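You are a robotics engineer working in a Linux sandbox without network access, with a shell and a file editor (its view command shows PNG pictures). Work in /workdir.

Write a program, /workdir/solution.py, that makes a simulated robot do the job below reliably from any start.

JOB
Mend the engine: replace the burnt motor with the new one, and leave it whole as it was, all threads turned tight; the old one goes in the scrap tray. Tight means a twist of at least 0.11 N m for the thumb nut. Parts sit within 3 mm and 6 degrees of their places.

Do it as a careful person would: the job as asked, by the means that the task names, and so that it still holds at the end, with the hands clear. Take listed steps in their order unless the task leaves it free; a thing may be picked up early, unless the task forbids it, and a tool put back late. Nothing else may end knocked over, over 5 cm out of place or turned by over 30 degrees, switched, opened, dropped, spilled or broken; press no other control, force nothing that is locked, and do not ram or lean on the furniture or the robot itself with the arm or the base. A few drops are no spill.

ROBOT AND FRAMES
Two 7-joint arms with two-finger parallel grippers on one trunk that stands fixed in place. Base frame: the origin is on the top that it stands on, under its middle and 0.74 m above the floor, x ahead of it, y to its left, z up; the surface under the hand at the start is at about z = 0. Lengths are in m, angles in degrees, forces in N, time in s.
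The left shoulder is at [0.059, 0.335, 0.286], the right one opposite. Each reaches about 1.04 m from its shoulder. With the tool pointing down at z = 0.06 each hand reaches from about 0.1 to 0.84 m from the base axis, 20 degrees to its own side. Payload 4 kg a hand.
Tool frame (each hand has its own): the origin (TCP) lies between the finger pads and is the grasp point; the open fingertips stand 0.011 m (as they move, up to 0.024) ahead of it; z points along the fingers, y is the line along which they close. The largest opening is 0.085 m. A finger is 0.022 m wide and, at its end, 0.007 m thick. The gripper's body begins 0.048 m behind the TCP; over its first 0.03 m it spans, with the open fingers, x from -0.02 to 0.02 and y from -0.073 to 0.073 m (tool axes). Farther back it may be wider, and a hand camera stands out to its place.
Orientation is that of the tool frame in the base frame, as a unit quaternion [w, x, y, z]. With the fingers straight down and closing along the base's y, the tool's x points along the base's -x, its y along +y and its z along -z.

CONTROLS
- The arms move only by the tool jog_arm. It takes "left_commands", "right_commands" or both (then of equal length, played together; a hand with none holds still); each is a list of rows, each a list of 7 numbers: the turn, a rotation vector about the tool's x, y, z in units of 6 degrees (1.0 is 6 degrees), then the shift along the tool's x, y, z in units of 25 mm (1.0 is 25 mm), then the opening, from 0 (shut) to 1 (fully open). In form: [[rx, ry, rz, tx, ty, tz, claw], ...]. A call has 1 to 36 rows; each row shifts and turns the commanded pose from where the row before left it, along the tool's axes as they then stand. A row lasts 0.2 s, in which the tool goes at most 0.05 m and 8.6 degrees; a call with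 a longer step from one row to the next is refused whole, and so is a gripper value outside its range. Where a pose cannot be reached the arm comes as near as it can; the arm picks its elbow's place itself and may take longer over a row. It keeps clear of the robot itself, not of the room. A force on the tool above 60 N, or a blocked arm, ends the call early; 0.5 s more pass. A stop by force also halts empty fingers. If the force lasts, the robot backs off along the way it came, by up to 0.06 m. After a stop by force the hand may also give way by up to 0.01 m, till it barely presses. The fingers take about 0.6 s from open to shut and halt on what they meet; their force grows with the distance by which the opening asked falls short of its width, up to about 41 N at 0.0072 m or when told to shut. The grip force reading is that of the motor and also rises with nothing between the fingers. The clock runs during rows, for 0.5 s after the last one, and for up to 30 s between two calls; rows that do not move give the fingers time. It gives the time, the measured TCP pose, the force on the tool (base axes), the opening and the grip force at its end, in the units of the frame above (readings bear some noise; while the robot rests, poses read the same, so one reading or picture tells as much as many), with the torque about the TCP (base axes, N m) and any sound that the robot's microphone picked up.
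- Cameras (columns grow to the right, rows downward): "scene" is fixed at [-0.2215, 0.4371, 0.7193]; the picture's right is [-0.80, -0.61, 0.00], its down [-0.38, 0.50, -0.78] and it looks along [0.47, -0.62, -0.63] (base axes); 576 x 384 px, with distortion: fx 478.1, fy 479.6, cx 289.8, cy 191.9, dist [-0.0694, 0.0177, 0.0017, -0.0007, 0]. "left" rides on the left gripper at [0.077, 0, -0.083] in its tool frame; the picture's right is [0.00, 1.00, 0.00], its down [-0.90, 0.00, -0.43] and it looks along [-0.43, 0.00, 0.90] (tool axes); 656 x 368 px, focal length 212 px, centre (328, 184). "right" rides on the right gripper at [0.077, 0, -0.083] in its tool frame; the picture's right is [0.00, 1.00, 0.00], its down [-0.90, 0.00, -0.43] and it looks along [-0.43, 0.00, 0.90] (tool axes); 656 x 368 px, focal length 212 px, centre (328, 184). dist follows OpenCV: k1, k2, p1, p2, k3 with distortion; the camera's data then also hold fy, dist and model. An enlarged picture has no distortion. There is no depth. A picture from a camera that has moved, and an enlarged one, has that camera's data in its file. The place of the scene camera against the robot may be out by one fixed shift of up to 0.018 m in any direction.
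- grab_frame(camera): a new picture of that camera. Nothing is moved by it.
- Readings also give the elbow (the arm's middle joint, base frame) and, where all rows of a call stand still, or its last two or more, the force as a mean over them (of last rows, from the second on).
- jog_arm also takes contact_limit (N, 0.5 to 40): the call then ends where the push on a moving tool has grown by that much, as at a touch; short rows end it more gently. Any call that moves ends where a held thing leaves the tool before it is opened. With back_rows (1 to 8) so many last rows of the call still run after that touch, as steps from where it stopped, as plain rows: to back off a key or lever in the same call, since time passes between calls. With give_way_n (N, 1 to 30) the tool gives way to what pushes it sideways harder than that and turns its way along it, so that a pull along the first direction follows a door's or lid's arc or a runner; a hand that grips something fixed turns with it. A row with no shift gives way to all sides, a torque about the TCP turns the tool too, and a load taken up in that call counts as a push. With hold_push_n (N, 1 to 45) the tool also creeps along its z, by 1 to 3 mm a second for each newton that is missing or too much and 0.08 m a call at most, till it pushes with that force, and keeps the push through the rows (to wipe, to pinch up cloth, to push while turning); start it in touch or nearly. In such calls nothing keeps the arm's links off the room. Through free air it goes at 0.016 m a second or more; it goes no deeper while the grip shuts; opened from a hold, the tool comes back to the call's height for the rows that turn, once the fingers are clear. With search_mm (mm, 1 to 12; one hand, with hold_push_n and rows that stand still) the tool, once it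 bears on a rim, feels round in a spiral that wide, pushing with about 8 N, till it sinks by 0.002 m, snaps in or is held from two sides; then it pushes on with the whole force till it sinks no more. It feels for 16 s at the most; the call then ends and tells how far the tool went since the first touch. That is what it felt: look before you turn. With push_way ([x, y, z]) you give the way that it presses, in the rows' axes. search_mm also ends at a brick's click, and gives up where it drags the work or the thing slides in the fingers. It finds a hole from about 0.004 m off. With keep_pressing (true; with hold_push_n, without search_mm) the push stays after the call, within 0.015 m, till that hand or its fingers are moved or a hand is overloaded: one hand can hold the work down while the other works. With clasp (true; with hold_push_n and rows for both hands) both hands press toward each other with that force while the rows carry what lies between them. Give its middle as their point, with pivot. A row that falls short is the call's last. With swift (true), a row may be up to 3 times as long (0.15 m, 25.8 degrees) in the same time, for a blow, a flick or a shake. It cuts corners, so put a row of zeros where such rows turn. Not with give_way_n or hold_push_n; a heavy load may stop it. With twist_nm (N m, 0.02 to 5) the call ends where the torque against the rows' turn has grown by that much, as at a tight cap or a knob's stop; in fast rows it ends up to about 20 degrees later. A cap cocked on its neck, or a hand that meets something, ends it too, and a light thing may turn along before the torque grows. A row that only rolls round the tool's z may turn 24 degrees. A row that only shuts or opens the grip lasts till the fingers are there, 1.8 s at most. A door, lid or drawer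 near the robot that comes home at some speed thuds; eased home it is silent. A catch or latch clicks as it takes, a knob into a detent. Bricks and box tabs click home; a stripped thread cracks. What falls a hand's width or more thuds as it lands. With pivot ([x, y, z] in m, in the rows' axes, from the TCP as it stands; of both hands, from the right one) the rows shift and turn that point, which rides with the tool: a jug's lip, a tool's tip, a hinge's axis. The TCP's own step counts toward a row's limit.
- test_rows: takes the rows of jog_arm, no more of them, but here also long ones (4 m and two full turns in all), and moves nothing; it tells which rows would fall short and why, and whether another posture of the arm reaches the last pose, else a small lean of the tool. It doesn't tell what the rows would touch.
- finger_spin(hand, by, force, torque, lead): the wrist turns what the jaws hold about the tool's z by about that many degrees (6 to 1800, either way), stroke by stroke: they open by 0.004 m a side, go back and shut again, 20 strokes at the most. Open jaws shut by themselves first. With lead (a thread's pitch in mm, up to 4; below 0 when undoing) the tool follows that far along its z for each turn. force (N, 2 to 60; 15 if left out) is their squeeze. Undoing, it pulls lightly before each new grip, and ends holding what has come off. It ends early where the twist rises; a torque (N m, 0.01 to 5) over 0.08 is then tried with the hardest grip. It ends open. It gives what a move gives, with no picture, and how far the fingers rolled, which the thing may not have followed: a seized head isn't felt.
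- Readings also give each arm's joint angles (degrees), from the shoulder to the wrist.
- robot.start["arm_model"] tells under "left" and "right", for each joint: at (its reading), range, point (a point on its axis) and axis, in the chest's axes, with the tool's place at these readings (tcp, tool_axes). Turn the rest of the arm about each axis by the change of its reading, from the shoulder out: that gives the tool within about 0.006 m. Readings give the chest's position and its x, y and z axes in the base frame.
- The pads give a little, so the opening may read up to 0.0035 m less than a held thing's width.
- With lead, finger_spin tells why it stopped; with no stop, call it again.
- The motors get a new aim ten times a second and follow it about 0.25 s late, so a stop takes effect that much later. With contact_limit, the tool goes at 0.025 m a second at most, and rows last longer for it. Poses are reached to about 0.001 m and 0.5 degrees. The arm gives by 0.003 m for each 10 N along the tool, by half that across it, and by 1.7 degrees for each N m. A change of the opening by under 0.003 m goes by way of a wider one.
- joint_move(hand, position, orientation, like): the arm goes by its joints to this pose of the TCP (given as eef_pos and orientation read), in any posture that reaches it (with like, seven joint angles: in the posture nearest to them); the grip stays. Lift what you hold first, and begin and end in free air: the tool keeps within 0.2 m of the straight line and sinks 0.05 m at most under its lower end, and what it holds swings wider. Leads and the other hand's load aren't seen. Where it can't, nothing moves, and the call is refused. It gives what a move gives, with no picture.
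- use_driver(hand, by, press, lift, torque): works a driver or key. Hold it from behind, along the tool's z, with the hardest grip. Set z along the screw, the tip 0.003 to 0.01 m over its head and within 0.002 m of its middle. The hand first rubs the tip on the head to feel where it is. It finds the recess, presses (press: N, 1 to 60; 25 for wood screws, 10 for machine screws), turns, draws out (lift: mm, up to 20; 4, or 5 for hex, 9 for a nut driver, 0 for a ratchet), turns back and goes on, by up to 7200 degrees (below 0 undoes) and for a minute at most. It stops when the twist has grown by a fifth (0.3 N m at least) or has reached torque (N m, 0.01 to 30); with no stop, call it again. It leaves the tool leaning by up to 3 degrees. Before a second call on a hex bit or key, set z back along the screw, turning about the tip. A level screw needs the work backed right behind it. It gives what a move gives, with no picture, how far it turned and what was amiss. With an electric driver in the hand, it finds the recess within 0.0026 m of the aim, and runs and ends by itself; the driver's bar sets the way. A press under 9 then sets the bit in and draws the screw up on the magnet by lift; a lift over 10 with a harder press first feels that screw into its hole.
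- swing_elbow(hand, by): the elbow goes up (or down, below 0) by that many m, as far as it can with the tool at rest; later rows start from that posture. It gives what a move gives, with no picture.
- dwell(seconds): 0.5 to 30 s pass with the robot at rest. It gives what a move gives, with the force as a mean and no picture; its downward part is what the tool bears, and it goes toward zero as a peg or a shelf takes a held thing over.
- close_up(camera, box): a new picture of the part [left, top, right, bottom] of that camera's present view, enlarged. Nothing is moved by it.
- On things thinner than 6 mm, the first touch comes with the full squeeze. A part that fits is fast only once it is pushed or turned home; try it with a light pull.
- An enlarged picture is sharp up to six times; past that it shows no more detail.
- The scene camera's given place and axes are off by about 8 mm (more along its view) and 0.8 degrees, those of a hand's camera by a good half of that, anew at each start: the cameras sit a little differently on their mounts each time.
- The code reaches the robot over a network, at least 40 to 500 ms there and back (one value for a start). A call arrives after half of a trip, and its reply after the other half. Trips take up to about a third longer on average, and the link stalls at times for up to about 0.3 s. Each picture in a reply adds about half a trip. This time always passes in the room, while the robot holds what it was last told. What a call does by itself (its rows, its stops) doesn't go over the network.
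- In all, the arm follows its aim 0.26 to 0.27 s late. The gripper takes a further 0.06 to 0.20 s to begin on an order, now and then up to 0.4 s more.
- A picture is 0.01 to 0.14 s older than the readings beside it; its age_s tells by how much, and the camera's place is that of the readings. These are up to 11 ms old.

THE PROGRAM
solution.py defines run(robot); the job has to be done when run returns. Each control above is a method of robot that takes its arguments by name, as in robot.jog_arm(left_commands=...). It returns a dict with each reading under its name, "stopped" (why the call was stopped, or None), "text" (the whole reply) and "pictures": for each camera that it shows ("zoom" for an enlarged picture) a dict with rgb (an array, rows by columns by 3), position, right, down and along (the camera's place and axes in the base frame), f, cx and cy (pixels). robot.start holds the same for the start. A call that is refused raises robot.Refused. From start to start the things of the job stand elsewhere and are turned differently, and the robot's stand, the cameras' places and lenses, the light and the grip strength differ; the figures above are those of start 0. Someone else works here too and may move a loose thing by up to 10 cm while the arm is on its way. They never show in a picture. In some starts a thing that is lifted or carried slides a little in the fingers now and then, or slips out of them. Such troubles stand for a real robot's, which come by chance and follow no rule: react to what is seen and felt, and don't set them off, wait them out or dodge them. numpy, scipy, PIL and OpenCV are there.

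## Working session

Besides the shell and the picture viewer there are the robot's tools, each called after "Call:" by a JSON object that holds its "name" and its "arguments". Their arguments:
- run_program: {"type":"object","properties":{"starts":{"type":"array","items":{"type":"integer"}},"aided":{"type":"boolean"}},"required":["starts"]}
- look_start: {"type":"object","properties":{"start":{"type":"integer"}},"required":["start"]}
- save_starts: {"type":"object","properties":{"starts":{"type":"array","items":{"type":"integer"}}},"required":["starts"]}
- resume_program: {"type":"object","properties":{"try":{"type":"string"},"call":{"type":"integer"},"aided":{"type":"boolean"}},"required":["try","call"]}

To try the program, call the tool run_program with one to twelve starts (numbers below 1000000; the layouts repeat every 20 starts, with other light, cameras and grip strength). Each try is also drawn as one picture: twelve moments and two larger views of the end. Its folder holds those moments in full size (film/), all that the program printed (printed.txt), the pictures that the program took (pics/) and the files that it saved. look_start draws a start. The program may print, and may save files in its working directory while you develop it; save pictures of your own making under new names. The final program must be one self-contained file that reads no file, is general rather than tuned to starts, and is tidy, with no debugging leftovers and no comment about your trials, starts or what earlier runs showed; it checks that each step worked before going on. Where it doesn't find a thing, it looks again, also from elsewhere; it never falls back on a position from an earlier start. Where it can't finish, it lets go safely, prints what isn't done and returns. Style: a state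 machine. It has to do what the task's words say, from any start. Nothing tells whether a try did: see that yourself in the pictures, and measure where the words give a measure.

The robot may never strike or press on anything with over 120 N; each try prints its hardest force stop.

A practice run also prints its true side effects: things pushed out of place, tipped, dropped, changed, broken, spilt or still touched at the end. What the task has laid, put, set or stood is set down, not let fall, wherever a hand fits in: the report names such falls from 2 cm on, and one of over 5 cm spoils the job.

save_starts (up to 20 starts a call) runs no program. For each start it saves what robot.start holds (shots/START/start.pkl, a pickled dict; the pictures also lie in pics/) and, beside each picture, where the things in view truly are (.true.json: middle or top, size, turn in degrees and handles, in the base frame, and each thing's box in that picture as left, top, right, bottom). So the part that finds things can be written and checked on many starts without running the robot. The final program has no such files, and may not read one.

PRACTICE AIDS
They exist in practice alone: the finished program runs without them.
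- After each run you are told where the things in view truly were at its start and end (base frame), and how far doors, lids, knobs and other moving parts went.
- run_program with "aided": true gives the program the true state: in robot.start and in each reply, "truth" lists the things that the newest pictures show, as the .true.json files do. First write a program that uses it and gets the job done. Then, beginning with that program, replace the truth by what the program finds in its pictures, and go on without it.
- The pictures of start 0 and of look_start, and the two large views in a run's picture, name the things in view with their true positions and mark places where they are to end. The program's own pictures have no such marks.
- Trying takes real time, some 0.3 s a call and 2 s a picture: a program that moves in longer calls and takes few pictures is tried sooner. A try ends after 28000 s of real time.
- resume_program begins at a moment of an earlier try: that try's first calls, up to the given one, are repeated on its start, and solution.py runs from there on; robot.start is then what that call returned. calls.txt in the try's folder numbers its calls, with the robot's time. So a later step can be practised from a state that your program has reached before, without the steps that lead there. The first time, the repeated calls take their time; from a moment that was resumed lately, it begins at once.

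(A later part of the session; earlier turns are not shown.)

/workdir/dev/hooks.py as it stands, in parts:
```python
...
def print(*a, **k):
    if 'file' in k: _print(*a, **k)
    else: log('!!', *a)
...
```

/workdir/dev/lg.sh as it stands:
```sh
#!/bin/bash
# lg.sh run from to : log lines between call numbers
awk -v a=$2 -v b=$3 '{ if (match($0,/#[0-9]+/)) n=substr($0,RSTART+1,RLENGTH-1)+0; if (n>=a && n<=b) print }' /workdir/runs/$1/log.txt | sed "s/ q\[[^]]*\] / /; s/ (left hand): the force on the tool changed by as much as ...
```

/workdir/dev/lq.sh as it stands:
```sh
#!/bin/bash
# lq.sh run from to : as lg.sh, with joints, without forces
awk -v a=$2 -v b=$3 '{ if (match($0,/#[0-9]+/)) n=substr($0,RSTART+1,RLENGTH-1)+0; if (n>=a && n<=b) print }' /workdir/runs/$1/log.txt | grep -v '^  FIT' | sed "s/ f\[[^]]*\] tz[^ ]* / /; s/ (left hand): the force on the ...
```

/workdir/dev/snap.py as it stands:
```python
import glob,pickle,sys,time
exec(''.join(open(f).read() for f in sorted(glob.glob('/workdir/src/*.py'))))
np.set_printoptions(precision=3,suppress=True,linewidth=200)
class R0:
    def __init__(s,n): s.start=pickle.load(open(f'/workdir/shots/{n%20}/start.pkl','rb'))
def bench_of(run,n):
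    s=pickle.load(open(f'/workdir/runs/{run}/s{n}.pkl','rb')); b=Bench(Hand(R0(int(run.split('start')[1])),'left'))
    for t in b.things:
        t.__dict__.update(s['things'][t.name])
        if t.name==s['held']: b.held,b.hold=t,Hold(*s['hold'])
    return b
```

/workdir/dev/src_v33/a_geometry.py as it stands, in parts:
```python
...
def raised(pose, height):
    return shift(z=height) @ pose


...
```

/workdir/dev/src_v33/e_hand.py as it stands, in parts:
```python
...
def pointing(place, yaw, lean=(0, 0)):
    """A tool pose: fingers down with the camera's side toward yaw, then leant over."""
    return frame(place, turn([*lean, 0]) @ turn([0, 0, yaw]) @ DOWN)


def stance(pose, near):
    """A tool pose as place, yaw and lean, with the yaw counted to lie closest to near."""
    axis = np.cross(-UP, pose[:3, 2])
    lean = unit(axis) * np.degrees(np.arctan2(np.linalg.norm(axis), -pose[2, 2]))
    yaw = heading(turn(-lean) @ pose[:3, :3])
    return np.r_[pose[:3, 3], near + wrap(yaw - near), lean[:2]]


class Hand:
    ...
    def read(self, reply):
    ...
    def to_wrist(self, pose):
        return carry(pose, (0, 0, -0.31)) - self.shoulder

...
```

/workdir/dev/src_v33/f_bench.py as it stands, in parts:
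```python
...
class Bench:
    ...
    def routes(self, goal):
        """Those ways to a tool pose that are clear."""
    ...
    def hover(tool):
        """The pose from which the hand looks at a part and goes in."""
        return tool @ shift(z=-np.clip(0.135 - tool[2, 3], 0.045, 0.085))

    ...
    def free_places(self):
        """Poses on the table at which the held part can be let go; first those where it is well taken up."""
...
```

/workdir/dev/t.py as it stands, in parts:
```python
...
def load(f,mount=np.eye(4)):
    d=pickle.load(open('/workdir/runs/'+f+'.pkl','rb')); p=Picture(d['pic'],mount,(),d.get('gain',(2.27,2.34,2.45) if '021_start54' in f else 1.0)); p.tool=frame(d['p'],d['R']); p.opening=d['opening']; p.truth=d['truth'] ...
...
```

Call:
{"name": "run_program", "arguments": {"starts": [306,321,303,315,325,327,332,334,337,338], "aided": true}}

```text
start 306: the program ran to its end; ended at 1335 s after 750 calls; force stops 0; side effects: none; picture: runs/034_start306/film.png
truly, at the start (base frame, m): new motor middle [0.138, 0.149, 0.022], turned -74.0 degrees; engine body middle [0.18, -0.048, 0.085], turned -90.0 degrees; thumb nut middle [0.18, -0.033, 0.114], turned -90.0 degrees; thumb nut middle [0.18, -0.129, 0.114], turned -90.0 degrees; scrap tray inside top [0.18, -0.23, 0.013], turned -90.0 degrees; engine leaflet middle [0.462, -0.096, 0.133], turned -87.0 degrees; blue plug middle [0.426, -0.555, 0.007], turned -90.0 degrees; blue plug middle [0.426, -0.609, 0.007], turned -90.0 degrees; blue lead middle [0.301, -0.582, 0.003]
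truly, at the end (base frame, m): new motor middle [0.18, -0.079, 0.056], turned -89.0 degrees; motor clamp middle [0.179, -0.08, 0.067], turned -88.0 degrees; ballast block middle [0.226, 0.012, 0.022], turned -91.0 degrees; circuit board middle [0.519, 0.378, 0.006], turned -90.0 degrees; engine body middle [0.614, 0.373, 0.042], turned -90.0 degrees; thumb nut middle [0.421, 0.278, 0.008], turned -164.0 degrees; thumb nut middle [0.469, 0.278, 0.008], turned -60.0 degrees; burnt motor middle [0.183, -0.231, 0.026], turned -90.0 degrees; scrap tray inside top [0.18, -0.23, 0.013], turned -90.0 degrees; engine chassis middle [0.179, -0.049, 0.062], turned -88.0 degrees; service board middle [0.18, -0.05, 0.011], turned -90.0 degrees; engine leaflet middle [0.462, -0.096, 0.133], turned -87.0 degrees; scrap tray middle [0.18, -0.23, 0.019], turned -90.0 degrees; blue plug middle [0.426, -0.555, 0.007], turned -90.0 degrees; blue plug middle [0.426, -0.609, 0.007], turned -90.0 degrees; blue lead middle [0.301, -0.582, 0.003]

start 321: the program ran to its end; ended at 1577 s after 930 calls; force stops 0; side effects: none; picture: runs/034_start321/film.png
truly, at the start (base frame, m): new motor middle [0.289, 0.201, 0.012], turned 94.0 degrees; engine body middle [0.18, 0.052, 0.085], turned -90.0 degrees; thumb nut middle [0.18, 0.067, 0.114], turned -90.0 degrees; thumb nut middle [0.18, -0.029, 0.114], turned -90.0 degrees; scrap tray inside top [0.18, -0.13, 0.013], turned -90.0 degrees; engine leaflet middle [0.44, -0.009, 0.133], turned -91.0 degrees; scrap tray middle [0.18, -0.13, 0.019], turned -90.0 degrees; engine chassis middle [0.18, 0.05, 0.062], turned -90.0 degrees; service board middle [0.18, 0.05, 0.011], turned -90.0 degrees
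truly, at the end (base frame, m): new motor middle [0.18, 0.019, 0.056], turned -89.0 degrees; engine body middle [0.179, 0.051, 0.085], turned -90.0 degrees; thumb nut middle [0.18, 0.066, 0.114], turned -90.0 degrees; thumb nut middle [0.18, -0.03, 0.114], turned -153.0 degrees; burnt motor middle [0.182, -0.132, 0.026], turned -89.0 degrees; scrap tray inside top [0.18, -0.13, 0.013], turned -90.0 degrees; scrap tray middle [0.18, -0.13, 0.019], turned -90.0 degrees; engine leaflet middle [0.441, -0.01, 0.133], turned -91.0 degrees; engine chassis middle [0.18, 0.049, 0.062], turned -89.0 degrees; service board middle [0.18, 0.05, 0.011], turned -90.0 degrees; blue plug middle [0.426, -0.509, 0.007], turned -90.0 degrees; blue plug middle [0.426, -0.455, 0.007], turned -90.0 degrees; purple plug middle [0.426, -0.561, 0.007], turned -90.0 degrees; blue lead middle [0.301, -0.482, 0.003]; purple plug middle [0.426, -0.615, 0.007], turned -90.0 degrees; purple lead middle [0.301, -0.588, 0.003]

start 303: the program ran to its end; ended at 4794 s after 3467 calls; force stops 0; side effects: engine chassis tipped; engine chassis was pushed out of place; picture: runs/034_start303/film.png
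truly, at the start (base frame, m): new motor middle [0.275, 0.119, 0.018], turned 138.0 degrees; engine body middle [0.18, 0.052, 0.085], turned -90.0 degrees; thumb nut middle [0.18, 0.067, 0.114], turned -90.0 degrees; thumb nut middle [0.18, -0.029, 0.114], turned -90.0 degrees; scrap tray inside top [0.18, -0.13, 0.013], turned -90.0 degrees; engine leaflet middle [0.423, 0.048, 0.133], turned -91.0 degrees; engine chassis middle [0.18, 0.05, 0.062], turned -90.0 degrees; scrap tray middle [0.18, -0.13, 0.019], turned -90.0 degrees; service board middle [0.18, 0.05, 0.011], turned -90.0 degrees
truly, at the end (base frame, m): new motor middle [0.216, 0.09, 0.022], turned 92.0 degrees; engine body middle [0.074, 0.041, 0.033], turned -83.0 degrees; thumb nut middle [0.362, 0.361, 0.008], turned 56.0 degrees; scrap tray inside top [0.177, -0.131, 0.013], turned -88.0 degrees; blue plug middle [0.426, -0.509, 0.007], turned -90.0 degrees; blue plug middle [0.426, -0.455, 0.007], turned -90.0 degrees; purple plug middle [0.426, -0.561, 0.007], turned -90.0 degrees; engine leaflet middle [0.353, 0.135, 0.039], turned -89.0 degrees; blue lead middle [0.301, -0.482, 0.003]; purple plug middle [0.426, -0.615, 0.007], turned -90.0 degrees; purple lead middle [0.301, -0.588, 0.003]; green plug middle [0.426, -0.667, 0.007], turned -90.0 degrees; green lead middle [0.301, -0.694, 0.003]; green plug middle [0.427, -0.721, 0.007], turned -90.0 degrees

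start 315: the program ran to its end; ended at 1164 s after 686 calls; force stops 0; side effects: none; picture: runs/034_start315/film.png
truly, at the start (base frame, m): new motor middle [0.123, 0.187, 0.022], turned 18.0 degrees; engine body middle [0.18, 0.002, 0.085], turned -90.0 degrees; thumb nut middle [0.18, 0.017, 0.114], turned -90.0 degrees; thumb nut middle [0.18, -0.079, 0.114], turned -90.0 degrees; scrap tray inside top [0.18, -0.18, 0.013], turned -90.0 degrees; engine leaflet middle [0.407, 0.021, 0.133], turned -97.0 degrees; scrap tray middle [0.18, -0.18, 0.019], turned -90.0 degrees; engine chassis middle [0.18, 0.0, 0.062], turned -90.0 degrees; service board middle [0.18, 0.0, 0.011], turned -90.0 degrees
truly, at the end (base frame, m): engine body middle [0.178, 0.001, 0.085], turned -90.0 degrees; thumb nut middle [0.178, 0.017, 0.114], turned 162.0 degrees; thumb nut middle [0.179, -0.079, 0.114], turned 173.0 degrees; burnt motor middle [0.18, -0.182, 0.025], turned 0.0 degrees; scrap tray inside top [0.18, -0.179, 0.013], turned -90.0 degrees; scrap tray middle [0.18, -0.179, 0.019], turned -90.0 degrees; engine chassis middle [0.178, 0.0, 0.062], turned -89.0 degrees; engine leaflet middle [0.407, 0.021, 0.133], turned -97.0 degrees; service board middle [0.18, 0.0, 0.011], turned -90.0 degrees; blue plug middle [0.426, -0.505, 0.007], turned -90.0 degrees; blue plug middle [0.426, -0.559, 0.007], turned -90.0 degrees; blue lead middle [0.301, -0.532, 0.003]; purple plug middle [0.426, -0.611, 0.007], turned -90.0 degrees; purple lead middle [0.301, -0.638, 0.003]; purple plug middle [0.426, -0.665, 0.007], turned -90.0 degrees; green plug middle [0.426, -0.717, 0.007], turned -90.0 degrees

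start 325: the program ran to its end; ended at 1757 s after 1006 calls; force stops 0; side effects: none; picture: runs/034_start325/film.png
truly, at the start (base frame, m): new motor middle [0.192, 0.224, 0.022], turned -173.0 degrees; engine body middle [0.18, 0.002, 0.085], turned -90.0 degrees; thumb nut middle [0.18, 0.017, 0.114], turned -90.0 degrees; thumb nut middle [0.18, -0.079, 0.114], turned -90.0 degrees; scrap tray inside top [0.18, -0.18, 0.013], turned -90.0 degrees; engine leaflet middle [0.449, -0.035, 0.133], turned -84.0 degrees; scrap tray middle [0.18, -0.18, 0.019], turned -90.0 degrees; engine chassis middle [0.18, 0.0, 0.062], turned -90.0 degrees; service board middle [0.18, 0.0, 0.011], turned -90.0 degrees; blue plug middle [0.426, -0.505, 0.007], turned -90.0 degrees
truly, at the end (base frame, m): engine body middle [0.182, 0.001, 0.085], turned -90.0 degrees; thumb nut middle [0.181, 0.016, 0.114], turned 49.0 degrees; thumb nut middle [0.181, -0.08, 0.114], turned 84.0 degrees; burnt motor middle [0.182, -0.181, 0.026], turned -90.0 degrees; scrap tray inside top [0.18, -0.18, 0.013], turned -90.0 degrees; scrap tray middle [0.18, -0.18, 0.019], turned -90.0 degrees; engine chassis middle [0.181, -0.001, 0.062], turned -90.0 degrees; service board middle [0.18, 0.0, 0.011], turned -90.0 degrees; blue plug middle [0.426, -0.505, 0.007], turned -90.0 degrees; blue plug middle [0.426, -0.559, 0.007], turned -90.0 degrees; blue lead middle [0.301, -0.532, 0.003]; purple plug middle [0.426, -0.611, 0.007], turned -90.0 degrees; engine leaflet middle [0.449, -0.035, 0.133], turned -84.0 degrees; purple lead middle [0.301, -0.638, 0.003]; purple plug middle [0.426, -0.665, 0.007], turned -90.0 degrees; green plug middle [0.426, -0.717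, 0.007], turned -90.0 degrees

start 327: the program ran to its end; ended at 646 s after 343 calls; force stops 0; side effects: none; picture: runs/034_start327/film.png
truly, at the start (base frame, m): new motor middle [0.247, 0.286, 0.013], turned -49.0 degrees; engine body middle [0.18, 0.002, 0.085], turned -90.0 degrees; thumb nut middle [0.18, 0.017, 0.114], turned -90.0 degrees; thumb nut middle [0.18, -0.079, 0.114], turned -90.0 degrees; scrap tray inside top [0.18, -0.18, 0.013], turned -90.0 degrees; engine leaflet middle [0.428, 0.007, 0.133], turned -75.0 degrees; scrap tray middle [0.18, -0.18, 0.019], turned -90.0 degrees; engine chassis middle [0.18, 0.0, 0.062], turned -90.0 degrees; service board middle [0.18, 0.0, 0.011], turned -90.0 degrees
truly, at the end (base frame, m): new motor middle [0.247, 0.286, 0.013], turned -49.0 degrees; engine body middle [0.18, 0.003, 0.085], turned -90.0 degrees; thumb nut middle [0.418, 0.346, 0.011], turned -30.0 degrees; thumb nut middle [0.468, 0.33, 0.008], turned -152.0 degrees; scrap tray inside top [0.18, -0.18, 0.013], turned -90.0 degrees; blue plug middle [0.426, -0.505, 0.007], turned -90.0 degrees; blue plug middle [0.426, -0.559, 0.007], turned -90.0 degrees; blue lead middle [0.301, -0.532, 0.003]; purple plug middle [0.426, -0.611, 0.007], turned -90.0 degrees; engine leaflet middle [0.428, 0.007, 0.133], turned -75.0 degrees; purple lead middle [0.301, -0.638, 0.003]; purple plug middle [0.426, -0.665, 0.007], turned -90.0 degrees; green plug middle [0.426, -0.717, 0.007], turned -90.0 degrees

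start 332: the program ran to its end; ended at 1290 s after 643 calls; force stops 0; side effects: none; picture: runs/034_start332/film.png
truly, at the start (base frame, m): new motor middle [0.297, -0.012, 0.013], turned -126.0 degrees; engine body middle [0.18, -0.048, 0.085], turned -90.0 degrees; thumb nut middle [0.18, -0.033, 0.114], turned -90.0 degrees; thumb nut middle [0.18, -0.129, 0.114], turned -90.0 degrees; scrap tray inside top [0.18, -0.23, 0.013], turned -90.0 degrees; engine leaflet middle [0.465, -0.019, 0.133], turned -93.0 degrees; blue plug middle [0.426, -0.555, 0.007], turned -90.0 degrees; blue plug middle [0.426, -0.609, 0.007], turned -90.0 degrees; blue lead middle [0.301, -0.582, 0.003]; purple plug middle [0.426, -0.661, 0.007], turned -90.0 degrees; engine chassis middle [0.18, -0.05, 0.062], turned -90.0 degrees; purple lead middle [0.301, -0.688, 0.003]; purple plug middle [0.426, -0.715, 0.007], turned -90.0 degrees
truly, at the end (base frame, m): new motor middle [0.18, -0.081, 0.056], turned -89.0 degrees; engine body middle [0.179, -0.05, 0.085], turned -89.0 degrees; thumb nut middle [0.179, -0.035, 0.114], turned -81.0 degrees; thumb nut middle [0.181, -0.131, 0.114], turned -75.0 degrees; burnt motor middle [0.18, -0.232, 0.026], turned -91.0 degrees; scrap tray inside top [0.18, -0.23, 0.013], turned -90.0 degrees; scrap tray middle [0.18, -0.23, 0.019], turned -90.0 degrees; engine chassis middle [0.179, -0.052, 0.062], turned -89.0 degrees; service board middle [0.18, -0.05, 0.011], turned -90.0 degrees; blue plug middle [0.426, -0.555, 0.007], turned -90.0 degrees; blue plug middle [0.426, -0.609, 0.007], turned -90.0 degrees; blue lead middle [0.301, -0.582, 0.003]; engine leaflet middle [0.465, -0.019, 0.133], turned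 -93.0 degrees; purple plug middle [0.426, -0.661, 0.007], turned -90.0 degrees; purple lead middle [0.301, -0.688, 0.003]; purple plug middle [0.426, -0.715, 0.007], turned -90.0 degrees

start 334: the program ran to its end; ended at 1387 s after 718 calls; force stops 0; side effects: none; picture: runs/034_start334/film.png
truly, at the start (base frame, m): new motor middle [0.103, 0.188, 0.022], turned -40.0 degrees; engine body middle [0.18, 0.052, 0.085], turned -90.0 degrees; thumb nut middle [0.18, 0.067, 0.114], turned -90.0 degrees; thumb nut middle [0.18, -0.029, 0.114], turned -90.0 degrees; scrap tray inside top [0.18, -0.13, 0.013], turned -90.0 degrees; engine leaflet middle [0.473, 0.061, 0.133], turned -81.0 degrees; engine chassis middle [0.18, 0.05, 0.062], turned -90.0 degrees; scrap tray middle [0.18, -0.13, 0.019], turned -90.0 degrees; service board middle [0.18, 0.05, 0.011], turned -90.0 degrees
truly, at the end (base frame, m): engine body middle [0.181, 0.053, 0.085], turned -91.0 degrees; thumb nut middle [0.181, -0.028, 0.114], turned -68.0 degrees; burnt motor middle [0.183, -0.131, 0.026], turned -90.0 degrees; scrap tray inside top [0.18, -0.13, 0.013], turned -90.0 degrees; scrap tray middle [0.18, -0.13, 0.019], turned -90.0 degrees; engine chassis middle [0.18, 0.051, 0.062], turned -90.0 degrees; service board middle [0.18, 0.05, 0.011], turned -90.0 degrees; blue plug middle [0.426, -0.509, 0.007], turned -90.0 degrees; blue plug middle [0.426, -0.455, 0.007], turned -90.0 degrees; purple plug middle [0.426, -0.561, 0.007], turned -90.0 degrees; blue lead middle [0.301, -0.482, 0.003]; purple plug middle [0.426, -0.615, 0.007], turned -90.0 degrees; purple lead middle [0.301, -0.588, 0.003]; green plug middle [0.426, -0.667, 0.007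], turned -90.0 degrees; green lead middle [0.301, -0.694, 0.003]; green plug middle [0.427, -0.721, 0.007], turned -90.0 degrees
truly, parts that move: door lever turns from 0 (shut) to 40 (open) degrees: -0 at the start, -0 to -0 on the way, -0 at the end

start 337: the program ran to its end; ended at 959 s after 604 calls; force stops 0; side effects: none; picture: runs/034_start337/film.png
truly, at the start (base frame, m): new motor middle [0.07, 0.022, 0.012], turned 81.0 degrees; engine body middle [0.18, 0.052, 0.085], turned -90.0 degrees; thumb nut middle [0.18, 0.067, 0.114], turned -90.0 degrees; thumb nut middle [0.18, -0.029, 0.114], turned -90.0 degrees; scrap tray inside top [0.18, -0.13, 0.013], turned -90.0 degrees; engine leaflet middle [0.457, 0.082, 0.133], turned -76.0 degrees; scrap tray middle [0.18, -0.13, 0.019], turned -90.0 degrees; engine chassis middle [0.18, 0.05, 0.062], turned -90.0 degrees; service board middle [0.18, 0.05, 0.011], turned -90.0 degrees; blue plug middle [0.426, -0.455, 0.007], turned -90.0 degrees
truly, at the end (base frame, m): new motor middle [0.07, 0.022, 0.012], turned 81.0 degrees; motor clamp middle [0.179, 0.021, 0.066], turned -91.0 degrees; ballast block middle [0.179, 0.021, 0.08], turned -91.0 degrees; circuit board middle [0.399, 0.548, 0.006], turned -92.0 degrees; scrap tray inside top [0.18, -0.13, 0.013], turned -90.0 degrees; blue plug middle [0.426, -0.509, 0.007], turned -90.0 degrees; blue plug middle [0.426, -0.455, 0.007], turned -90.0 degrees; purple plug middle [0.426, -0.561, 0.007], turned -90.0 degrees; blue lead middle [0.301, -0.482, 0.003]; purple plug middle [0.426, -0.615, 0.007], turned -90.0 degrees; purple lead middle [0.301, -0.588, 0.003]; green plug middle [0.426, -0.667,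 0.007], turned -90.0 degrees; green lead middle [0.301, -0.694, 0.003]; green plug middle [0.426, -0.721, 0.007], turned -90.0 degrees
truly, parts that move: door lever turns from 0 (shut) to 40 (open) degrees: -0 at the start, -0 to -0 on the way, -0 at the end

start 338: the program ran to its end; ended at 577 s after 266 calls; force stops 0; side effects: none; picture: runs/034_start338/film.png
truly, at the start (base frame, m): new motor middle [0.05, 0.1, 0.013], turned -132.0 degrees; engine body middle [0.18, 0.052, 0.085], turned -90.0 degrees; thumb nut middle [0.18, 0.067, 0.114], turned -90.0 degrees; thumb nut middle [0.18, -0.029, 0.114], turned -90.0 degrees; engine leaflet middle [0.478, 0.1, 0.133], turned -85.0 degrees; scrap tray middle [0.18, -0.13, 0.019], turned -90.0 degrees; engine chassis middle [0.18, 0.05, 0.062], turned -90.0 degrees; service board middle [0.18, 0.05, 0.011], turned -90.0 degrees; blue plug middle [0.426, -0.455, 0.007], turned -90.0 degrees
truly, at the end (base frame, m): new motor middle [0.05, 0.1, 0.013], turned -132.0 degrees; engine body middle [0.179, 0.054, 0.085], turned -91.0 degrees; thumb nut middle [0.459, 0.392, 0.011], turned 150.0 degrees; thumb nut middle [0.391, 0.387, 0.008], turned 121.0 degrees; engine leaflet middle [0.479, 0.1, 0.133], turned -85.0 degrees; blue plug middle [0.426, -0.509, 0.007], turned -90.0 degrees; blue plug middle [0.426, -0.455, 0.007], turned -90.0 degrees; purple plug middle [0.426, -0.561, 0.007], turned -90.0 degrees; blue lead middle [0.301, -0.482, 0.003]; purple plug middle [0.426, -0.615, 0.007], turned -90.0 degrees; purple lead middle [0.301, -0.588, 0.003]; green plug middle [0.426, -0.667, 0.007], turned -90.0 degrees; green lead middle [0.301, -0.694, 0.003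]; green plug middle [0.427, -0.721, 0.007], turned -90.0 degrees
```

```bash
cd /workdir; for s in 306 327 337 338; do echo == $s; grep '^!!' runs/034_start$s/log.txt | cut -c1-130 | uniq -c | head -24; done; echo == 303;  grep '^!!' runs/034_start303/log.txt | cut -c1-130 | uniq -c | head -30
```

```text
== 306
      1 !! STAGED DROP rear nut near [184.  -3. 164.]
      1 !! LAY_ASIDE, rear nut: the hand did not get there (staged: the held thing left the tool)
      1 !! STAGED DROP new motor near [329. 396.  43.]
      1 !! STAGED DROP ballast block near [230.  10. 155.]
      1 !! FIT, ballast block: it has slipped out of the fingers
      6 !! MAKE_ROOM, ballast block: the fingers met something on the way in
      1 !! Not done: the ballast block is not known to be fitted.
      1 !! Not done: the circuit board is not known to be fitted.
      1 !! Not done: the body is not known to be fitted.
      1 !! Not done: the rear nut is not known to be fitted.
      1 !! Not done: the front nut is not known to be fitted.
== 327
      1 !! STAGED DROP front nut near [204. -19. 160.]
      1 !! LAY_ASIDE, front nut: the hand did not get there (staged: the held thing left the tool)
      1 !! STAGED DROP rear nut near [418. 328.  52.]
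      1 !! LAY_ASIDE, rear nut: it has slipped out of the fingers
     16 !! LAY_ASIDE, rear nut: there is no clear way for the hand
      2 !! there is no clear way for the hand
      1 !! Not done: the burnt motor is not known to be scrapped.
      1 !! Not done: the new motor is not known to be fitted.
      1 !! Not done: the rear nut is not known to be fitted.
      1 !! Not done: the front nut is not known to be fitted.
== 337
      1 !! STAGED DROP rear nut near [420. 381. 131.]
      1 !! LAY_ASIDE, rear nut: it has slipped out of the fingers
      1 !! FIND, rear nut: the rear nut is not to be seen
      1 !! STAGED DROP circuit board near [228. 149. 157.]
      1 !! LAY_ASIDE, circuit board: the hand did not get there (staged: the held thing left the tool)
     19 !! LAY_ASIDE, circuit board: it did not come down on what was to bear it
      2 !! it did not come down on what was to bear it
      1 !! Not done: the burnt motor is not known to be scrapped.
      1 !! Not done: the new motor is not known to be fitted.
      1 !! Not done: the circuit board is not known to be fitted.
      1 !! Not done: the body is not known to be fitted.
      1 !! Not done: the rear nut is not known to be fitted.
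      1 !! Not done: the front nut is not known to be fitted.
== 338
      1 !! STAGED DROP front nut near [379. 382. 177.]
      1 !! LAY_ASIDE, front nut: the hand did not get there (staged: the held thing left the tool)
      1 !! STAGED DROP rear nut near [308. 231. 200.]
      1 !! LAY_ASIDE, rear nut: the hand did not get there (staged: the held thing left the tool)
     16 !! LAY_ASIDE, rear nut: there is no clear way for the hand
      2 !! there is no clear way for the hand
      1 !! Not done: the burnt motor is not known to be scrapped.
      1 !! Not done: the new motor is not known to be fitted.
      1 !! Not done: the rear nut is not known to be fitted.
      1 !! Not done: the front nut is not known to be fitted.
== 303
      1 !! STAGED DROP front nut near [280. 289. 158.]
      1 !! LAY_ASIDE, front nut: the hand did not get there (staged: the held thing left the tool)
      1 !! LAY_ASIDE, front nut: it has slipped out of the fingers
      1 !! UNSCREW, rear nut: it is not where it was
      2 !! FIND, rear nut: the rear nut is not to be seen
      1 !! UNSCREW, rear nut: it is not where it was
      1 !! FIND, rear nut: the rear nut is not to be seen
      1 !! UNSCREW, rear nut: it is not where it was
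      1 !! FIND, rear nut: the rear nut is not to be seen
      2 !! UNSCREW, rear nut: it is not where it was
      1 !! FIND, rear nut: the rear nut is not to be seen
      2 !! UNSCREW, rear nut: it is not where it was
      1 !! FIND, rear nut: the rear nut is not to be seen
      7 !! UNSCREW, rear nut: it is not where it was
      1 !! FIND, rear nut: the rear nut is not to be seen
      1 !! Not done: the burnt motor is not known to be scrapped.
      1 !! Not done: the new motor is not known to be fitted.
      1 !! Not done: the rear nut is not known to be fitted.
      1 !! Not done: the front nut is not known to be fitted.
```

```bash
cd /workdir && n=$(grep -B12 -m1 '^!! UNSCREW' runs/034_start303/log.txt | grep -o '#[0-9]*' | tail -1 | tr -d '#'); echo $n; bash dev/lq.sh 034_start303 78 $n 150 | head -90
```

```text
173
 #79 179.5 l 19r w0 at [386.1 342.2 99.9] [-268.3 0.4 -0.2] o0.0 q[137, -30, 130, 127, 39, 39, -127] staged: the held thing left the tool
!! LAY_ASIDE, front nut: the hand did not get there (staged: the held thing left the tool)
RECOVER front nut #79 t 179.5
 #80 180.5 l 1r w0 at [386.1 342.2 99.9] [-268.3 0.4 -0.2] o0.0 q[137, -30, 130, 127, 39, 39, -127] 
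 #81 183.2 l 9r w0 {cl: 7} at [385.3 341.3 146.6] [-268.3 0.4 -0.2] o0.0 q[130, -25, 121, 124, 30, 47, -120] 
 #82 185.0 SWING [0.3854, 0.3412, 0.1468] [145.7, -18.3, 144.3, 123.4, 16.3, 42.5, -103.8] [0.1742, 0.3897, 0.685] None
 #84 188.8 l 13r w0 at [371.8 340.3 360.7] [ 1.4 -0.3 -0.1] o0.0 q[122, 2, 131, 98, -2, 83, 7] 
 #85 195.7 JOINT_MOVE [0.3722, 0.3405, 0.3604] [21.9, -0.6, 24.3, 97.3, -0.1, 83.3, 1.0] None
FIND front nut #85 t 195.7
 #88 197.8 l 4r w85 at [386.3 290.6 240.9] [ 0.6 0.2 -0.2] o85.2 q[25, 7, 20, 112, -3, 61, -4] 
 #92 202.3 l 4r w85 at [344.4 344. 117.3] [ 0.1 0.1 -0.1] o85.2 q[14, 16, 20, 132, -10, 33, 14] 
 #93 203.4 l 1r w85 at [342.1 341.3 118. ] [ 0. -0.3 0.2] o85.2 q[14, 16, 20, 132, -10, 34, 14] 
 #97 208.3 l 15r w85 at [292.5 290.4 119. ] [-89.6 0.2 0. ] o85.2 q[11, 10, 1, 139, 0, 30, 80] 
PICK front nut #98 t 208.3
 #101 217.2 l 6r w38 at [338.8 358.6 90.8] [-89. -40.2 -1.4] o38.6 q[-53, 38, -17, 124, -29, 48, 151] 
 #103 222.2 l 18r w38 {cl: 6} at [339.8 303.8 26.5] [-89.3 -40.1 -0.2] o38.6 q[-48, 49, -22, 129, -36, 30, 154] 
 #104 223.3 l 1r w38 at [340.9 302.4 25.8] [-89.1 -39.9 -0.6] o38.6 q[-48, 50, -23, 129, -36, 30, 155] 
 #105 224.7 l 1r w0 at [340.7 302.5 25.5] [-89.1 -39.8 -0.6] o21.7 q[-48, 50, -23, 129, -36, 30, 155] 
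 #106 226.3 l 4r w0 {cl: 7} at [340.3 303.2 44.6] [-89.1 -39.8 -0.6] o21.7 q[-48, 46, -22, 129, -36, 33, 154] 
 HOLD 0.022 False [ 0. -9.9 -8.9] [-90. 140. 0.]
LAY_ASIDE front nut #106 t 226.3
 #109 262.7 l 25r w0 at [468.6 392.8 60. ] [-269.8 -34.8 0. ] o9.5 q[-12, 49, 29, 102, -52, 71, -19] 
!! LAY_ASIDE, front nut: it has slipped out of the fingers
RECOVER front nut #109 t 262.7
 #110 263.7 l 1r w0 at [468.6 392.8 60.3] [-270. -34.8 -0.1] o0.1 q[-12, 49, 29, 102, -52, 71, -19] stop 1 : the held thing left the tool; 
 #111 267.6 l 15r w0 {cl: 7} at [468.5 436.6 121.8] [-270. -34.8 -0.1] o0.1 q[-16, 44, 32, 96, -46, 80, -23] 
FIND front nut #111 t 267.6
 #114 270.3 l 5r w85 at [518.5 375.9 238.4] [-269.6 0.1 0.1] o85.1 q[24, 29, 47, 90, -22, 71, -64] 
 #115 271.2 l 1r w85 at [519.1 380.1 240.7] [-269.6 -0. 0.2] o85.1 q[24, 29, 47, 90, -22, 71, -64] 
 #119 276.6 l 4r w85 at [500.2 439.4 121.2] [-269.7 0.2 -0.3] o85.1 q[13, 36, 41, 102, -29, 52, -49] 
 #120 277.6 l 1r w85 at [500.3 438.2 116.7] [89.8 -0.3 0. ] o85.1 q[12, 37, 40, 102, -30, 52, -49] 
 #122 279.7 SWING [0.5004, 0.4381, 0.1172] [2.8, 33.6, 25.2, 101.6, -18.6, 49.0, -58.7] [0.2978, 0.3235, 0.6351] None
 #125 282.5 l 3r w85 at [399.9 435.1 118. ] [-269.7 0.3 0.2] o85.1 q[4, 24, 27, 120, -16, 40, -56] 
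PICK front nut #126 t 282.5
 #129 296.2 l 27r w38 at [411.7 507. 79.4] [-59.9 -43.4 -25.5] o37.4 q[-84, 57, -39, 106, -18, 49, 128] 
 #131 301.2 l 18r w38 {cl: 6} at [442.6 450.7 23. ] [-60. -43.5 -24.9] o37.4 q[-77, 65, -39, 110, -19, 35, 129] 
 #132 302.1 l 1r w38 at [443.8 447.9 24.1] [-59.9 -43.2 -24.5] o37.4 q[-77, 64, -39, 110, -20, 34, 128] 
 #133 303.1 l 1r w38 at [444.1 450.1 24.1] [-59.9 -43.6 -24.9] o37.4 q[-77, 64, -40, 110, -19, 35, 129] 
 #134 304.2 l 1r w38 at [443.1 449.1 25.1] [-59.7 -43. -25.5] o37.4 q[-78, 64, -40, 111, -20, 33, 129] 
 #135 305.6 l 1r w0 at [443.2 449.2 25. ] [-59.7 -43. -25.5] o22.1 q[-78, 64, -40, 111, -20, 33, 129] 
 #136 307.0 l 3r w0 {cl: 7} at [442.7 449. 41.7] [-59.7 -43. -25.5] o22.1 q[-78, 62, -41, 112, -20, 35, 128] 
 #137 309.5 SWING [0.4424, 0.4482, 0.0417] [-53.3, 52.3, -3.1, 112.7, -57.6, 54.5, 161.9] [0.2536, 0.6017, 0.5414] None
 HOLD 0.022 False [ -6.3 -11. -8.8] [-120. 112.6 -65. ]
LAY_ASIDE front nut #137 t 309.5
 #140 343.8 l 15r w0 at [467.4 431.2 58.7] [-29.6 17.7 30.6] o22.1 q[21, 60, 42, 82, -13, 76, 49] 
 HELD front nut stayed True ready False | was [453.7 439.1 44.7] yaw 57.7 tilt 94.6 | ERR [-0.3 0.1 -0.3] true yaw 21.0 tilt 95 | now ERR [-0.7 0.1 0.
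 #142 347.2 l 6r w0 {cl: 5} at [466.7 433.1 32. ] [-29.7 17.3 30.1] o22.1 q[20, 62, 42, 83, -15, 73, 50] 
 #143 349.3 l 10r w0 {cl: 4} at [466.7 433.1 26. ] [-29.7 17.3 30.1] o22.1 q[20, 63, 42, 83, -15, 72, 49] stop 6 C
 #144 350.7 l 1r w38 at [466.7 433.1 25.9] [-29.7 17.3 30.1] o37.6 q[20, 63, 42, 83, -15, 72, 49] 
 #145 354.9 l 17r w38 {cl: 7} at [508. 408.7 96.3] [-29.7 17.3 30.1] o37.6 q[20, 60, 42, 71, -12, 86, 47] 
PICK front nut #146 t 354.9
 #147 362.3 l 29r w38 {cl: 7} at [510.7 407.7 240.1] [-29.7 17.3 30.1] o37.6 q[20, 50, 46, 61, -8, 103, 50] 
 #148 364.2 SWING [0.5108, 0.4076, 0.2403] [9.3, 46.2, 18.9, 60.5, 6.8, 103.3, 37.1] [0.3631, 0.2853, 0.5756] None
 #150 366.8 l 5r w38 {cl: 7} at [510.2 407.4 264.5] [-29.7 17.3 30.1] o37.6 q[9, 45, 19, 58, 7, 107, 38] 
 #152 374.4 l 32r w38 at [420.4 459.1 108.4] [-208.8 -9.6 -17.3] o37.6 q[-1, 28, 44, 128, -63, 43, -59] 
 #154 379.4 l 18r w38 {cl: 6} at [445.7 444.9 25.8] [-208.4 -9.4 -17.3] o37.6 q[-4, 41, 35, 128, -86, 39, -41] 
 #155 380.4 l 1r w38 at [445.7 444.7 27.8] [-207.9 -9.5 -17.8] o37.6 q[-5, 41, 35, 129, -86, 39, -41] 
 #156 381.3 l 1r w38 at [447.4 445. 26.5] [-208.5 -9.7 -17.7] o37.6 q[-5, 41, 34, 128, -86, 39, -41] 
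 #157 382.3 l 1r w38 at [446.7 444.1 27.7] [-208. -9.2 -17.4] o37.6 q[-4, 41, 35, 129, -86, 38, -42] 
 #158 383.5 l 1r w0 at [446.7 444.1 27.3] [-208. -9.2 -17.4] o21.8 q[-4, 41, 35, 129, -86, 38, -42] 
 #159 385.0 l 3r w0 {cl: 7} at [445.9 443.6 42.1] [-208. -9.2 -17.4] o21.8 q[-3, 38, 36, 128, -82, 38, -46] 
 #160 386.6 SWING [0.446, 0.4437, 0.042] [-15.6, 35.2, 18.3, 128.1, -77.1, 27.8, -49.5] [0.2933, 0.398, 0.6282] None
 HOLD 0.022 False [ -8.2 -14.2 16.6] [ 60. 60.6 -35. ]
LAY_ASIDE front nut #160 t 386.6
 #163 395.4 l 30r w0 at [356.5 354.8 57.3] [ 60.1 45.3 -25.7] o21.8 q[79, 60, 46, 143, 68, 12, -175] 
 HELD front nut stayed True ready False | was [362.9 366.1 44.1] yaw -1.0 tilt 17.9 | ERR [-0.1 0.1 -0.9] true yaw 56.0 tilt 18 | now ERR [-0.3 -0.2 -
 #165 398.1 l 6r w0 {cl: 5} at [356.9 352.4 29.4] [ 60.4 45.1 -25.9] o21.8 q[82, 69, 49, 142, 59, 3, -170] 
 #166 400.1 l 10r w0 {cl: 4} at [357.6 353.3 23.2] [ 60.4 45.3 -25.8] o21.8 q[83, 71, 49, 142, 58, 2, -170] stop 6 C
 #167 401.2 l 1r w38 at [357.5 353.3 23.2] [ 60.4 45.2 -26. ] o37.4 q[83, 71, 49, 142, 58, 2, -170] 
 #168 405.4 l 17r w38 {cl: 7} at [325.8 294.9 75.9] [ 60.4 45.1 -25.9] o37.4 q[88, 52, 40, 138, 36, 27, -151] 
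UNSCREW rear nut #169 t 405.4
 #170 408.0 SWING [0.3259, 0.2947, 0.0763] [71.5, 46.2, 16.2, 137.5, 56.1, 40.8, -174.8] [0.1646, 0.0424, 0.5779] None
 #172 416.5 l 36r w38 at [225.5 155.5 177.2] [-166.6 10.9 -5.8] o37.4 q[28, 9, -35, 128, 19, 54, 91] 
 #173 419.6 l 11r w38 at [181. 65.1 176.8] [-235.3 0.1 -0.2] o37.4 q[21, 15, -52, 123, 16, 48, 152] 
!! UNSCREW, rear nut: it is not where it was
```

```bash
cd /workdir && for s in 327 338; do echo == $s; grep -B12 -A10 -m1 'no clear way' runs/034_start$s/log.txt | sed "s/ f\[[^]]*\] tz[^ ]* / /; s/  */ /g" | cut -c1-190; done
```

```text
== 327
 #294 586.4 l 1r w37 at [420.6 348.5 25.5] [-119.7 0.1 0.1] o37.2 q[-15, 37, -17, 122, 26, 24, 97] 
 #295 590.4 l 17r w37 {'contact_limit': 7} at [421.1 348.1 112. ] [-119.7 0.2 -0. ] o37.2 q[-23, 26, -26, 118, 18, 39, 104] 
 FIT confirm rear nut pics [296] n 219 marks [0.56, 0.56, 0.49, 0.48] [418.4 345.3 10.9] yaw -29.8 tilt 89.9 | ERR [-0.6 -0.7 -0.1] true yaw -30.0 tilt 90 cpu 0.2
PICK rear nut #296 t 590.4
 #299 598.0 l 30r w38 at [454.1 408.2 91.8] [ 60.6 -35. 19.8] o38.0 q[-20, 52, 12, 83, -28, 84, -17] 
 FIT confirm rear nut pics [300] n 219 marks [0.71, 0.71, 0.7, 0.47] [419.5 345.4 10.9] yaw -30.2 tilt 90.0 | ERR [ 0.5 -0.6 -0.1] true yaw -30.0 tilt 90 cpu 0.2
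 #301 602.4 l 17r w38 {'contact_limit': 6} at [427.9 359.1 25.7] [ 60. -34.9 20.1] o38.0 q[-18, 55, 10, 94, -31, 71, -14] 
 #302 603.2 l 1r w38 at [427. 360.1 27.2] [ 59.6 -34.3 20.4] o38.0 q[-17, 54, 10, 94, -31, 71, -14] 
 #303 604.5 l 1r w0 at [427.2 360.2 27.7] [ 59.4 -34.2 20.2] o21.4 q[-17, 54, 10, 94, -31, 71, -14] 
 #304 605.7 l 3r w0 {'contact_limit': 7} at [426.2 359.4 41.7] [ 59.4 -34.2 20.2] o21.4 q[-17, 53, 10, 94, -30, 72, -14] 
 HOLD 0.022 False [ -8.4 -14.5 24.7] [ 60. 43.3 -25. ]
LAY_ASIDE rear nut #304 t 605.7
!! LAY_ASIDE, rear nut: there is no clear way for the hand
RECOVER rear nut #305 t 605.7
 #306 607.3 l 1r w0 at [426.3 359.4 41.5] [ 59.4 -34.2 20.2] o21.4 q[-17, 53, 10, 94, -30, 72, -14] 
LAY_ASIDE rear nut #306 t 607.3
!! LAY_ASIDE, rear nut: there is no clear way for the hand
RECOVER rear nut #307 t 607.3
 #308 608.9 l 1r w0 at [426.3 359.4 41.5] [ 59.4 -34.2 20.2] o21.4 q[-17, 53, 10, 94, -30, 72, -14] 
LAY_ASIDE rear nut #308 t 608.9
!! LAY_ASIDE, rear nut: there is no clear way for the hand
RECOVER rear nut #309 t 608.9
 #310 610.4 l 1r w0 at [426.3 359.4 41.5] [ 59.4 -34.2 20.2] o21.4 q[-17, 53, 10, 94, -30, 72, -14] 
== 338
 #217 511.6 l 1r w38 at [452.8 397.4 26.7] [59.7 -0.1 0.1] o37.7 q[10, 40, 28, 116, -36, 32, -16] 
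 #218 515.8 l 17r w38 {'contact_limit': 7} at [453.8 396.5 112.2] [59.7 -0.1 -0.1] o37.7 q[16, 30, 37, 113, -26, 45, -24] 
 FIT confirm rear nut pics [219] n 219 marks [0.56, 0.56, 0.56, 0.48] [450.8 395.5 10.8] yaw -30.2 tilt 90.0 | ERR [-0.2 0.5 -0.2] true yaw 150.0 tilt 90 cpu 0.2
PICK rear nut #219 t 515.8
 #222 519.0 l 6r w38 at [486.4 458.1 92.6] [ 60. -34.5 20.4] o37.7 q[-18, 58, 24, 70, -34, 96, -12] 
 FIT confirm rear nut pics [223] n 219 marks [0.6, 0.59, 0.59, 0.53] [450.5 395.1 10.9] yaw -30.2 tilt 90.1 | ERR [-0.5 0.1 -0.1] true yaw 150.0 tilt 90 cpu 0.2
 #224 523.9 l 18r w38 {'contact_limit': 6} at [458.9 408.2 25.2] [ 59.4 -34.7 20.5] o37.7 q[-14, 60, 23, 82, -37, 83, -8] 
 #225 524.8 l 1r w38 at [459.2 410.3 27.6] [ 59.8 -34.5 19.8] o37.7 q[-14, 60, 23, 83, -37, 83, -8] 
 #226 526.2 l 1r w0 at [459.2 410.2 27.6] [ 59.8 -34.5 19.8] o21.8 q[-14, 60, 23, 83, -37, 83, -8] 
 #227 527.5 l 3r w0 {'contact_limit': 7} at [460.7 409.5 42.8] [ 59.8 -34.5 19.8] o21.8 q[-14, 58, 23, 83, -36, 84, -9] 
 HOLD 0.022 False [14.5 -8.4 25.4] [150. 25. 43.3]
LAY_ASIDE rear nut #227 t 527.5
!! LAY_ASIDE, rear nut: there is no clear way for the hand
RECOVER rear nut #228 t 527.5
 #229 529.5 l 1r w0 at [460.7 409.6 42.7] [ 59.8 -34.5 19.8] o21.8 q[-14, 58, 23, 83, -36, 84, -9] 
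LAY_ASIDE rear nut #229 t 529.5
!! LAY_ASIDE, rear nut: there is no clear way for the hand
RECOVER rear nut #230 t 529.5
 #231 531.4 l 1r w0 at [460.7 409.6 42.7] [ 59.8 -34.5 19.8] o21.8 q[-14, 58, 23, 83, -36, 84, -9] 
LAY_ASIDE rear nut #231 t 531.4
!! LAY_ASIDE, rear nut: there is no clear way for the hand
RECOVER rear nut #232 t 531.4
 #233 533.3 l 1r w0 at [460.7 409.6 42.7] [ 59.8 -34.5 19.8] o21.8 q[-14, 58, 23, 83, -36, 84, -9] 
```

```bash
cd /workdir && cat > dev/moves.py <<'E'
import pickle,glob,sys,re,numpy as np
np.set_printoptions(precision=3,suppress=True)
run=sys.argv[1]; top=int(sys.argv[2]); last={}
for n in sorted(int(re.findall(r'p(\d+)\.pkl',f)[0]) for f in glob.glob(f'/workdir/runs/{run}/p*.pkl')):
    if n>top: break
    for t in pickle.load(open(f'/workdir/runs/{run}/p{n}.pkl','rb'))['truth']:
        if t['name'] in ('engine leaflet','engine chassis','engine body','new motor'):
            c=np.r_[t['centre'],t['yaw'],t['tilt']]; l=last.get(t['name'])
            if l is None or np.abs(c-l[0])[:3].max()>0.002: print(n,t['name'],c,'prev seen',l and l[1])
            last[t['name']]=(c,n)
E
python3 dev/moves.py 034_start303 200; grep -i 'sound\|hear\|thud' runs/034_start303/log.txt | head -5 | cut -c1-250;  grep -B14 -A22 -m1 'did not come down' runs/034_start337/log.txt | sed "s/ q\[[^]]*\] / /; s/  */ /g; s/(left hand).*//" | cut -c1-190
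```

```text
4 new motor [  0.275   0.119   0.018 138.     14.   ] prev seen None
4 engine body [  0.18    0.052   0.085 -90.      0.   ] prev seen None
4 engine leaflet [  0.423   0.048   0.133 -91.      0.   ] prev seen None
4 engine chassis [  0.18    0.05    0.062 -90.      0.   ] prev seen None
169 new motor [  0.272   0.114   0.018 116.     17.   ] prev seen 164
169 engine leaflet [  0.398   0.006   0.133 -82.      0.   ] prev seen 164
174 new motor [ 0.216  0.09   0.022 92.     0.   ] prev seen 169
174 engine body [  0.171   0.05    0.085 -88.      0.   ] prev seen 169
174 engine chassis [  0.171   0.048   0.062 -88.      0.   ] prev seen 169
174 engine leaflet [   0.25    -0.058    0.097 -109.      89.   ] prev seen 169
196 engine body [  0.074   0.041   0.033 -83.     97.   ] prev seen 192
196 engine chassis [  0.097   0.042   0.036 -83.     97.   ] prev seen 192
196 engine leaflet [  0.27   -0.02    0.059 -79.    105.   ] prev seen 192
 #431 731.5 l 1r w46 at [259.6 97.7 33.5] [-60.3 43.7 24.6] f[-0.9, -0.1, -0.1] tz0.0 o45.9 
 #432 732.7 l 1r w0 at [259.5 97.8 33.5] [-60.3 43.7 24.6] f[-0.1, 0.6, -0.8] tz0.0 o29.9 
 #433 735.4 l 10r w0 {'contact_limit': 7} at [260.6 97.2 84. ] [-60.3 43.7 24.6] f[-0.7, -0.1, 0.1] tz0.01 o29.9 
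 FIT seatings circuit board pics [434] n 1 marks [0.07] [244.4 125.9 64.7] yaw -60.4 tilt 179.7 | ERR [-0.6 0.9 4.7] true yaw -60.0 tilt 166 cpu 0.1
 FIT seatings circuit board pics [434] n 1431 marks [0.89, 0.77, 0.1] [237.6 137.9 67.4] yaw -60.5 tilt 174.3 | ERR [-7.4 12.9 7.4] true yaw -60.0 tilt 166 cpu 0.2
 HELD circuit board stayed False ready False | was [244.2 126.3 65.2] yaw -60.4 tilt 179.7 | ERR [-0.8 1.3 5.2] true yaw -60.0 tilt 166 | now ERR [-7.4 12.9 7.4] tr
 HOLD 0.03 False [48.1 -0. -5.9] [180. 0. 124.2]
LAY_ASIDE circuit board #434 t 735.4
 #437 742.8 l 24r w0 at [399.4 502.6 130.8] [89.8 48. 0. ] f[-0.2, -0.5, -0.8] tz0.0 o29.9 
 FIT seatings circuit board pics [438] n 1 marks [0.77] [399.3 525.9 87.2] yaw -89.6 tilt 76.2 | ERR [ -0.7 -5.1 -15.8] true yaw -93.0 tilt 68 cpu 0.1
 FIT seatings circuit board pics [438] n 1431 marks [0.73, 0.48, 0.21] [399.3 526.3 71.3] yaw -89.2 tilt 79.4 | ERR [ -0.7 -4.7 -31.7] true yaw -93.0 tilt 68 cpu 0.2
 HELD circuit board stayed True ready False | was [399.3 525.6 86.9] yaw -89.6 tilt 76.2 | ERR [ -0.7 -5.4 -16.1] true yaw -93.0 tilt 68 | now ERR [ -0.7 -5.1 -15.8]
 #439 745.1 l 6r w0 {'contact_limit': 5} at [400.4 502.9 104. ] [-270. 48. -0.4] f[-0.7, -0.3, -0.3] tz0.0 o29.9 
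 #440 747.7 l 10r w0 {'contact_limit': 4} at [399. 501.9 86.2] [-269.9 48.3 -0. ] f[0.2, 0.5, -0.3] tz0.01 o29.9 
!! LAY_ASIDE, circuit board: it did not come down on what was to bear it
RECOVER circuit board #440 t 747.7
 #441 748.5 l 1r w0 at [399.1 501.8 86.1] [-269.7 48.3 0. ] f[-0.4, 0.0, 0.0] tz0.02 o29.9 
 #442 750.1 l 5r w0 {'contact_limit': 7} at [399.3 501.9 110.2] [-269.7 48.3 0. ] f[0.1, 0.0, -0.5] tz0.03 o29.9 
 #443 754.0 SWING [0.3996, 0.5018, 0.1102] [18.7, 38.1, 12.2, 126.1, 62.9, 46.3, -155.2] [0.3091, 0.252, 0.617] None
LAY_ASIDE circuit board #443 t 754.0
 #446 755.9 l 1r w0 at [399.6 501.7 132.3] [-269.8 48.3 -0. ] f[0.1, -0.3, -0.6] tz-0.02 o29.9 
 FIT seatings circuit board pics [447] n 1 marks [0.82] [399.7 525.4 89. ] yaw -90.5 tilt 75.9 | ERR [ -0.3 -4.6 -15. ] true yaw -93.0 tilt 67 cpu 0.1
 FIT seatings circuit board pics [447] n 1431 marks [0.75, 0.68, 0.53] [399.7 526. 73. ] yaw -90.5 tilt 79.1 | ERR [ -0.3 -4. -31. ] true yaw -93.0 tilt 67 cpu 0.2
 HELD circuit board stayed True ready False | was [399.7 525.2 88.8] yaw -90.5 tilt 75.8 | ERR [ -0.3 -4.8 -15.2] true yaw -93.0 tilt 67 | now ERR [ -0.3 -4.6 -15. ]
 #448 758.1 l 6r w0 {'contact_limit': 5} at [399. 502.1 103.7] [-269.8 48.4 -0.1] f[-0.1, 0.3, 0.2] tz0.02 o29.9 
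 #449 760.8 l 10r w0 {'contact_limit': 4} at [400.1 502.7 85.7] [89.8 48.1 0.2] f[-1.3, 0.4, 0.5] tz0.01 o29.9 
!! LAY_ASIDE, circuit board: it did not come down on what was to bear it
RECOVER circuit board #449 t 760.8
 #450 761.6 l 1r w0 at [400. 502.7 85.8] [89.9 48.1 0.3] f[-0.2, -0.6, 0.4] tz0.01 o29.9 
 #451 763.2 l 5r w0 {'contact_limit': 7} at [401.4 503.1 110.2] [89.9 48.1 0.1] f[0.4, -0.2, 0.4] tz0.06 o29.9 
LAY_ASIDE circuit board #451 t 763.2
 #454 765.6 l 2r w0 at [414.4 533.8 133.7] [-269.8 48.3 -0.1] f[-0.4, -0.1, -0.7] tz0.04 o29.9 
 FIT seatings circuit board pics [455] n 1 marks [0.82] [414.5 557.5 90.4] yaw -90.8 tilt 75.8 | ERR [ -0.5 -5.5 -15.6] true yaw -93.0 tilt 67 cpu 0.1
 FIT seatings circuit board pics [455] n 1431 marks [0.75, 0.54, 0.25] [414.6 558.7 72. ] yaw -91.0 tilt 79.0 | ERR [ -0.4 -4.3 -34. ] true yaw -93.0 tilt 67 cpu 0.2
 HELD circuit board stayed True ready False | was [414.5 557.5 90.4] yaw -90.8 tilt 75.9 | ERR [ -0.5 -5.5 -15.6] true yaw -93.0 tilt 67 | now ERR [ -0.5 -5.5 -15.6]
 #456 768.1 l 7r w0 {'contact_limit': 5} at [414.9 529.6 102. ] [-270. 47.9 0.3] f[-0.1, 0.2, 0.1] tz-0.01 o29.9 
 #457 770.5 l 9r w0 {'contact_limit': 4} at [414.7 532.1 86. ] [-269.7 48.2 -0.1] f[-0.9, 0.9, 0.4] tz-0.03 o29.9 
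```

```bash
cd /workdir && cat > dev/x3.py <<'E'
exec(open('/workdir/dev/snap.py').read())
b=bench_of('034_start327',304); h=b.hand
h.pose=pointing((0.4262,0.3594,0.0417),59.4,(-34.2,20.2)); h.yaw=59.4; h.opening=0.0214; h.width=0
b.bare=lambda *a: True
for k,p in enumerate(islice(b.free_places(),6)):
    t=p@b.hold.tool; print(stance(t,0),[round(np.linalg.norm(h.to_wrist(x)),3) for x in (t,b.hover(t),raised(t,.035))],[len(list(islice(b.routes(x),1))) for x in (b.hover(t),raised(t,.035))])
E
timeout 200 python3 dev/x3.py
```

```text
[  0.335   0.345   0.025  60.48   43.509 -24.636] [np.float64(0.256), np.float64(0.279), np.float64(0.25)] [1, 0]
[  0.32    0.33    0.025  60.48   43.509 -24.636] [np.float64(0.259), np.float64(0.286), np.float64(0.253)] [1, 0]
[  0.344   0.473   0.025 -29.52  -24.636 -43.509] [np.float64(0.278), np.float64(0.293), np.float64(0.272)] [1, 1]
[  0.314   0.458   0.025 -29.52  -24.636 -43.509] [np.float64(0.257), np.float64(0.277), np.float64(0.251)] [1, 0]
[  0.374   0.488   0.025 -29.52  -24.636 -43.509] [np.float64(0.301), np.float64(0.311), np.float64(0.296)] [1, 1]
[  0.329   0.473   0.025 -29.52  -24.636 -43.509] [np.float64(0.274), np.float64(0.292), np.float64(0.268)] [1, 1]
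```

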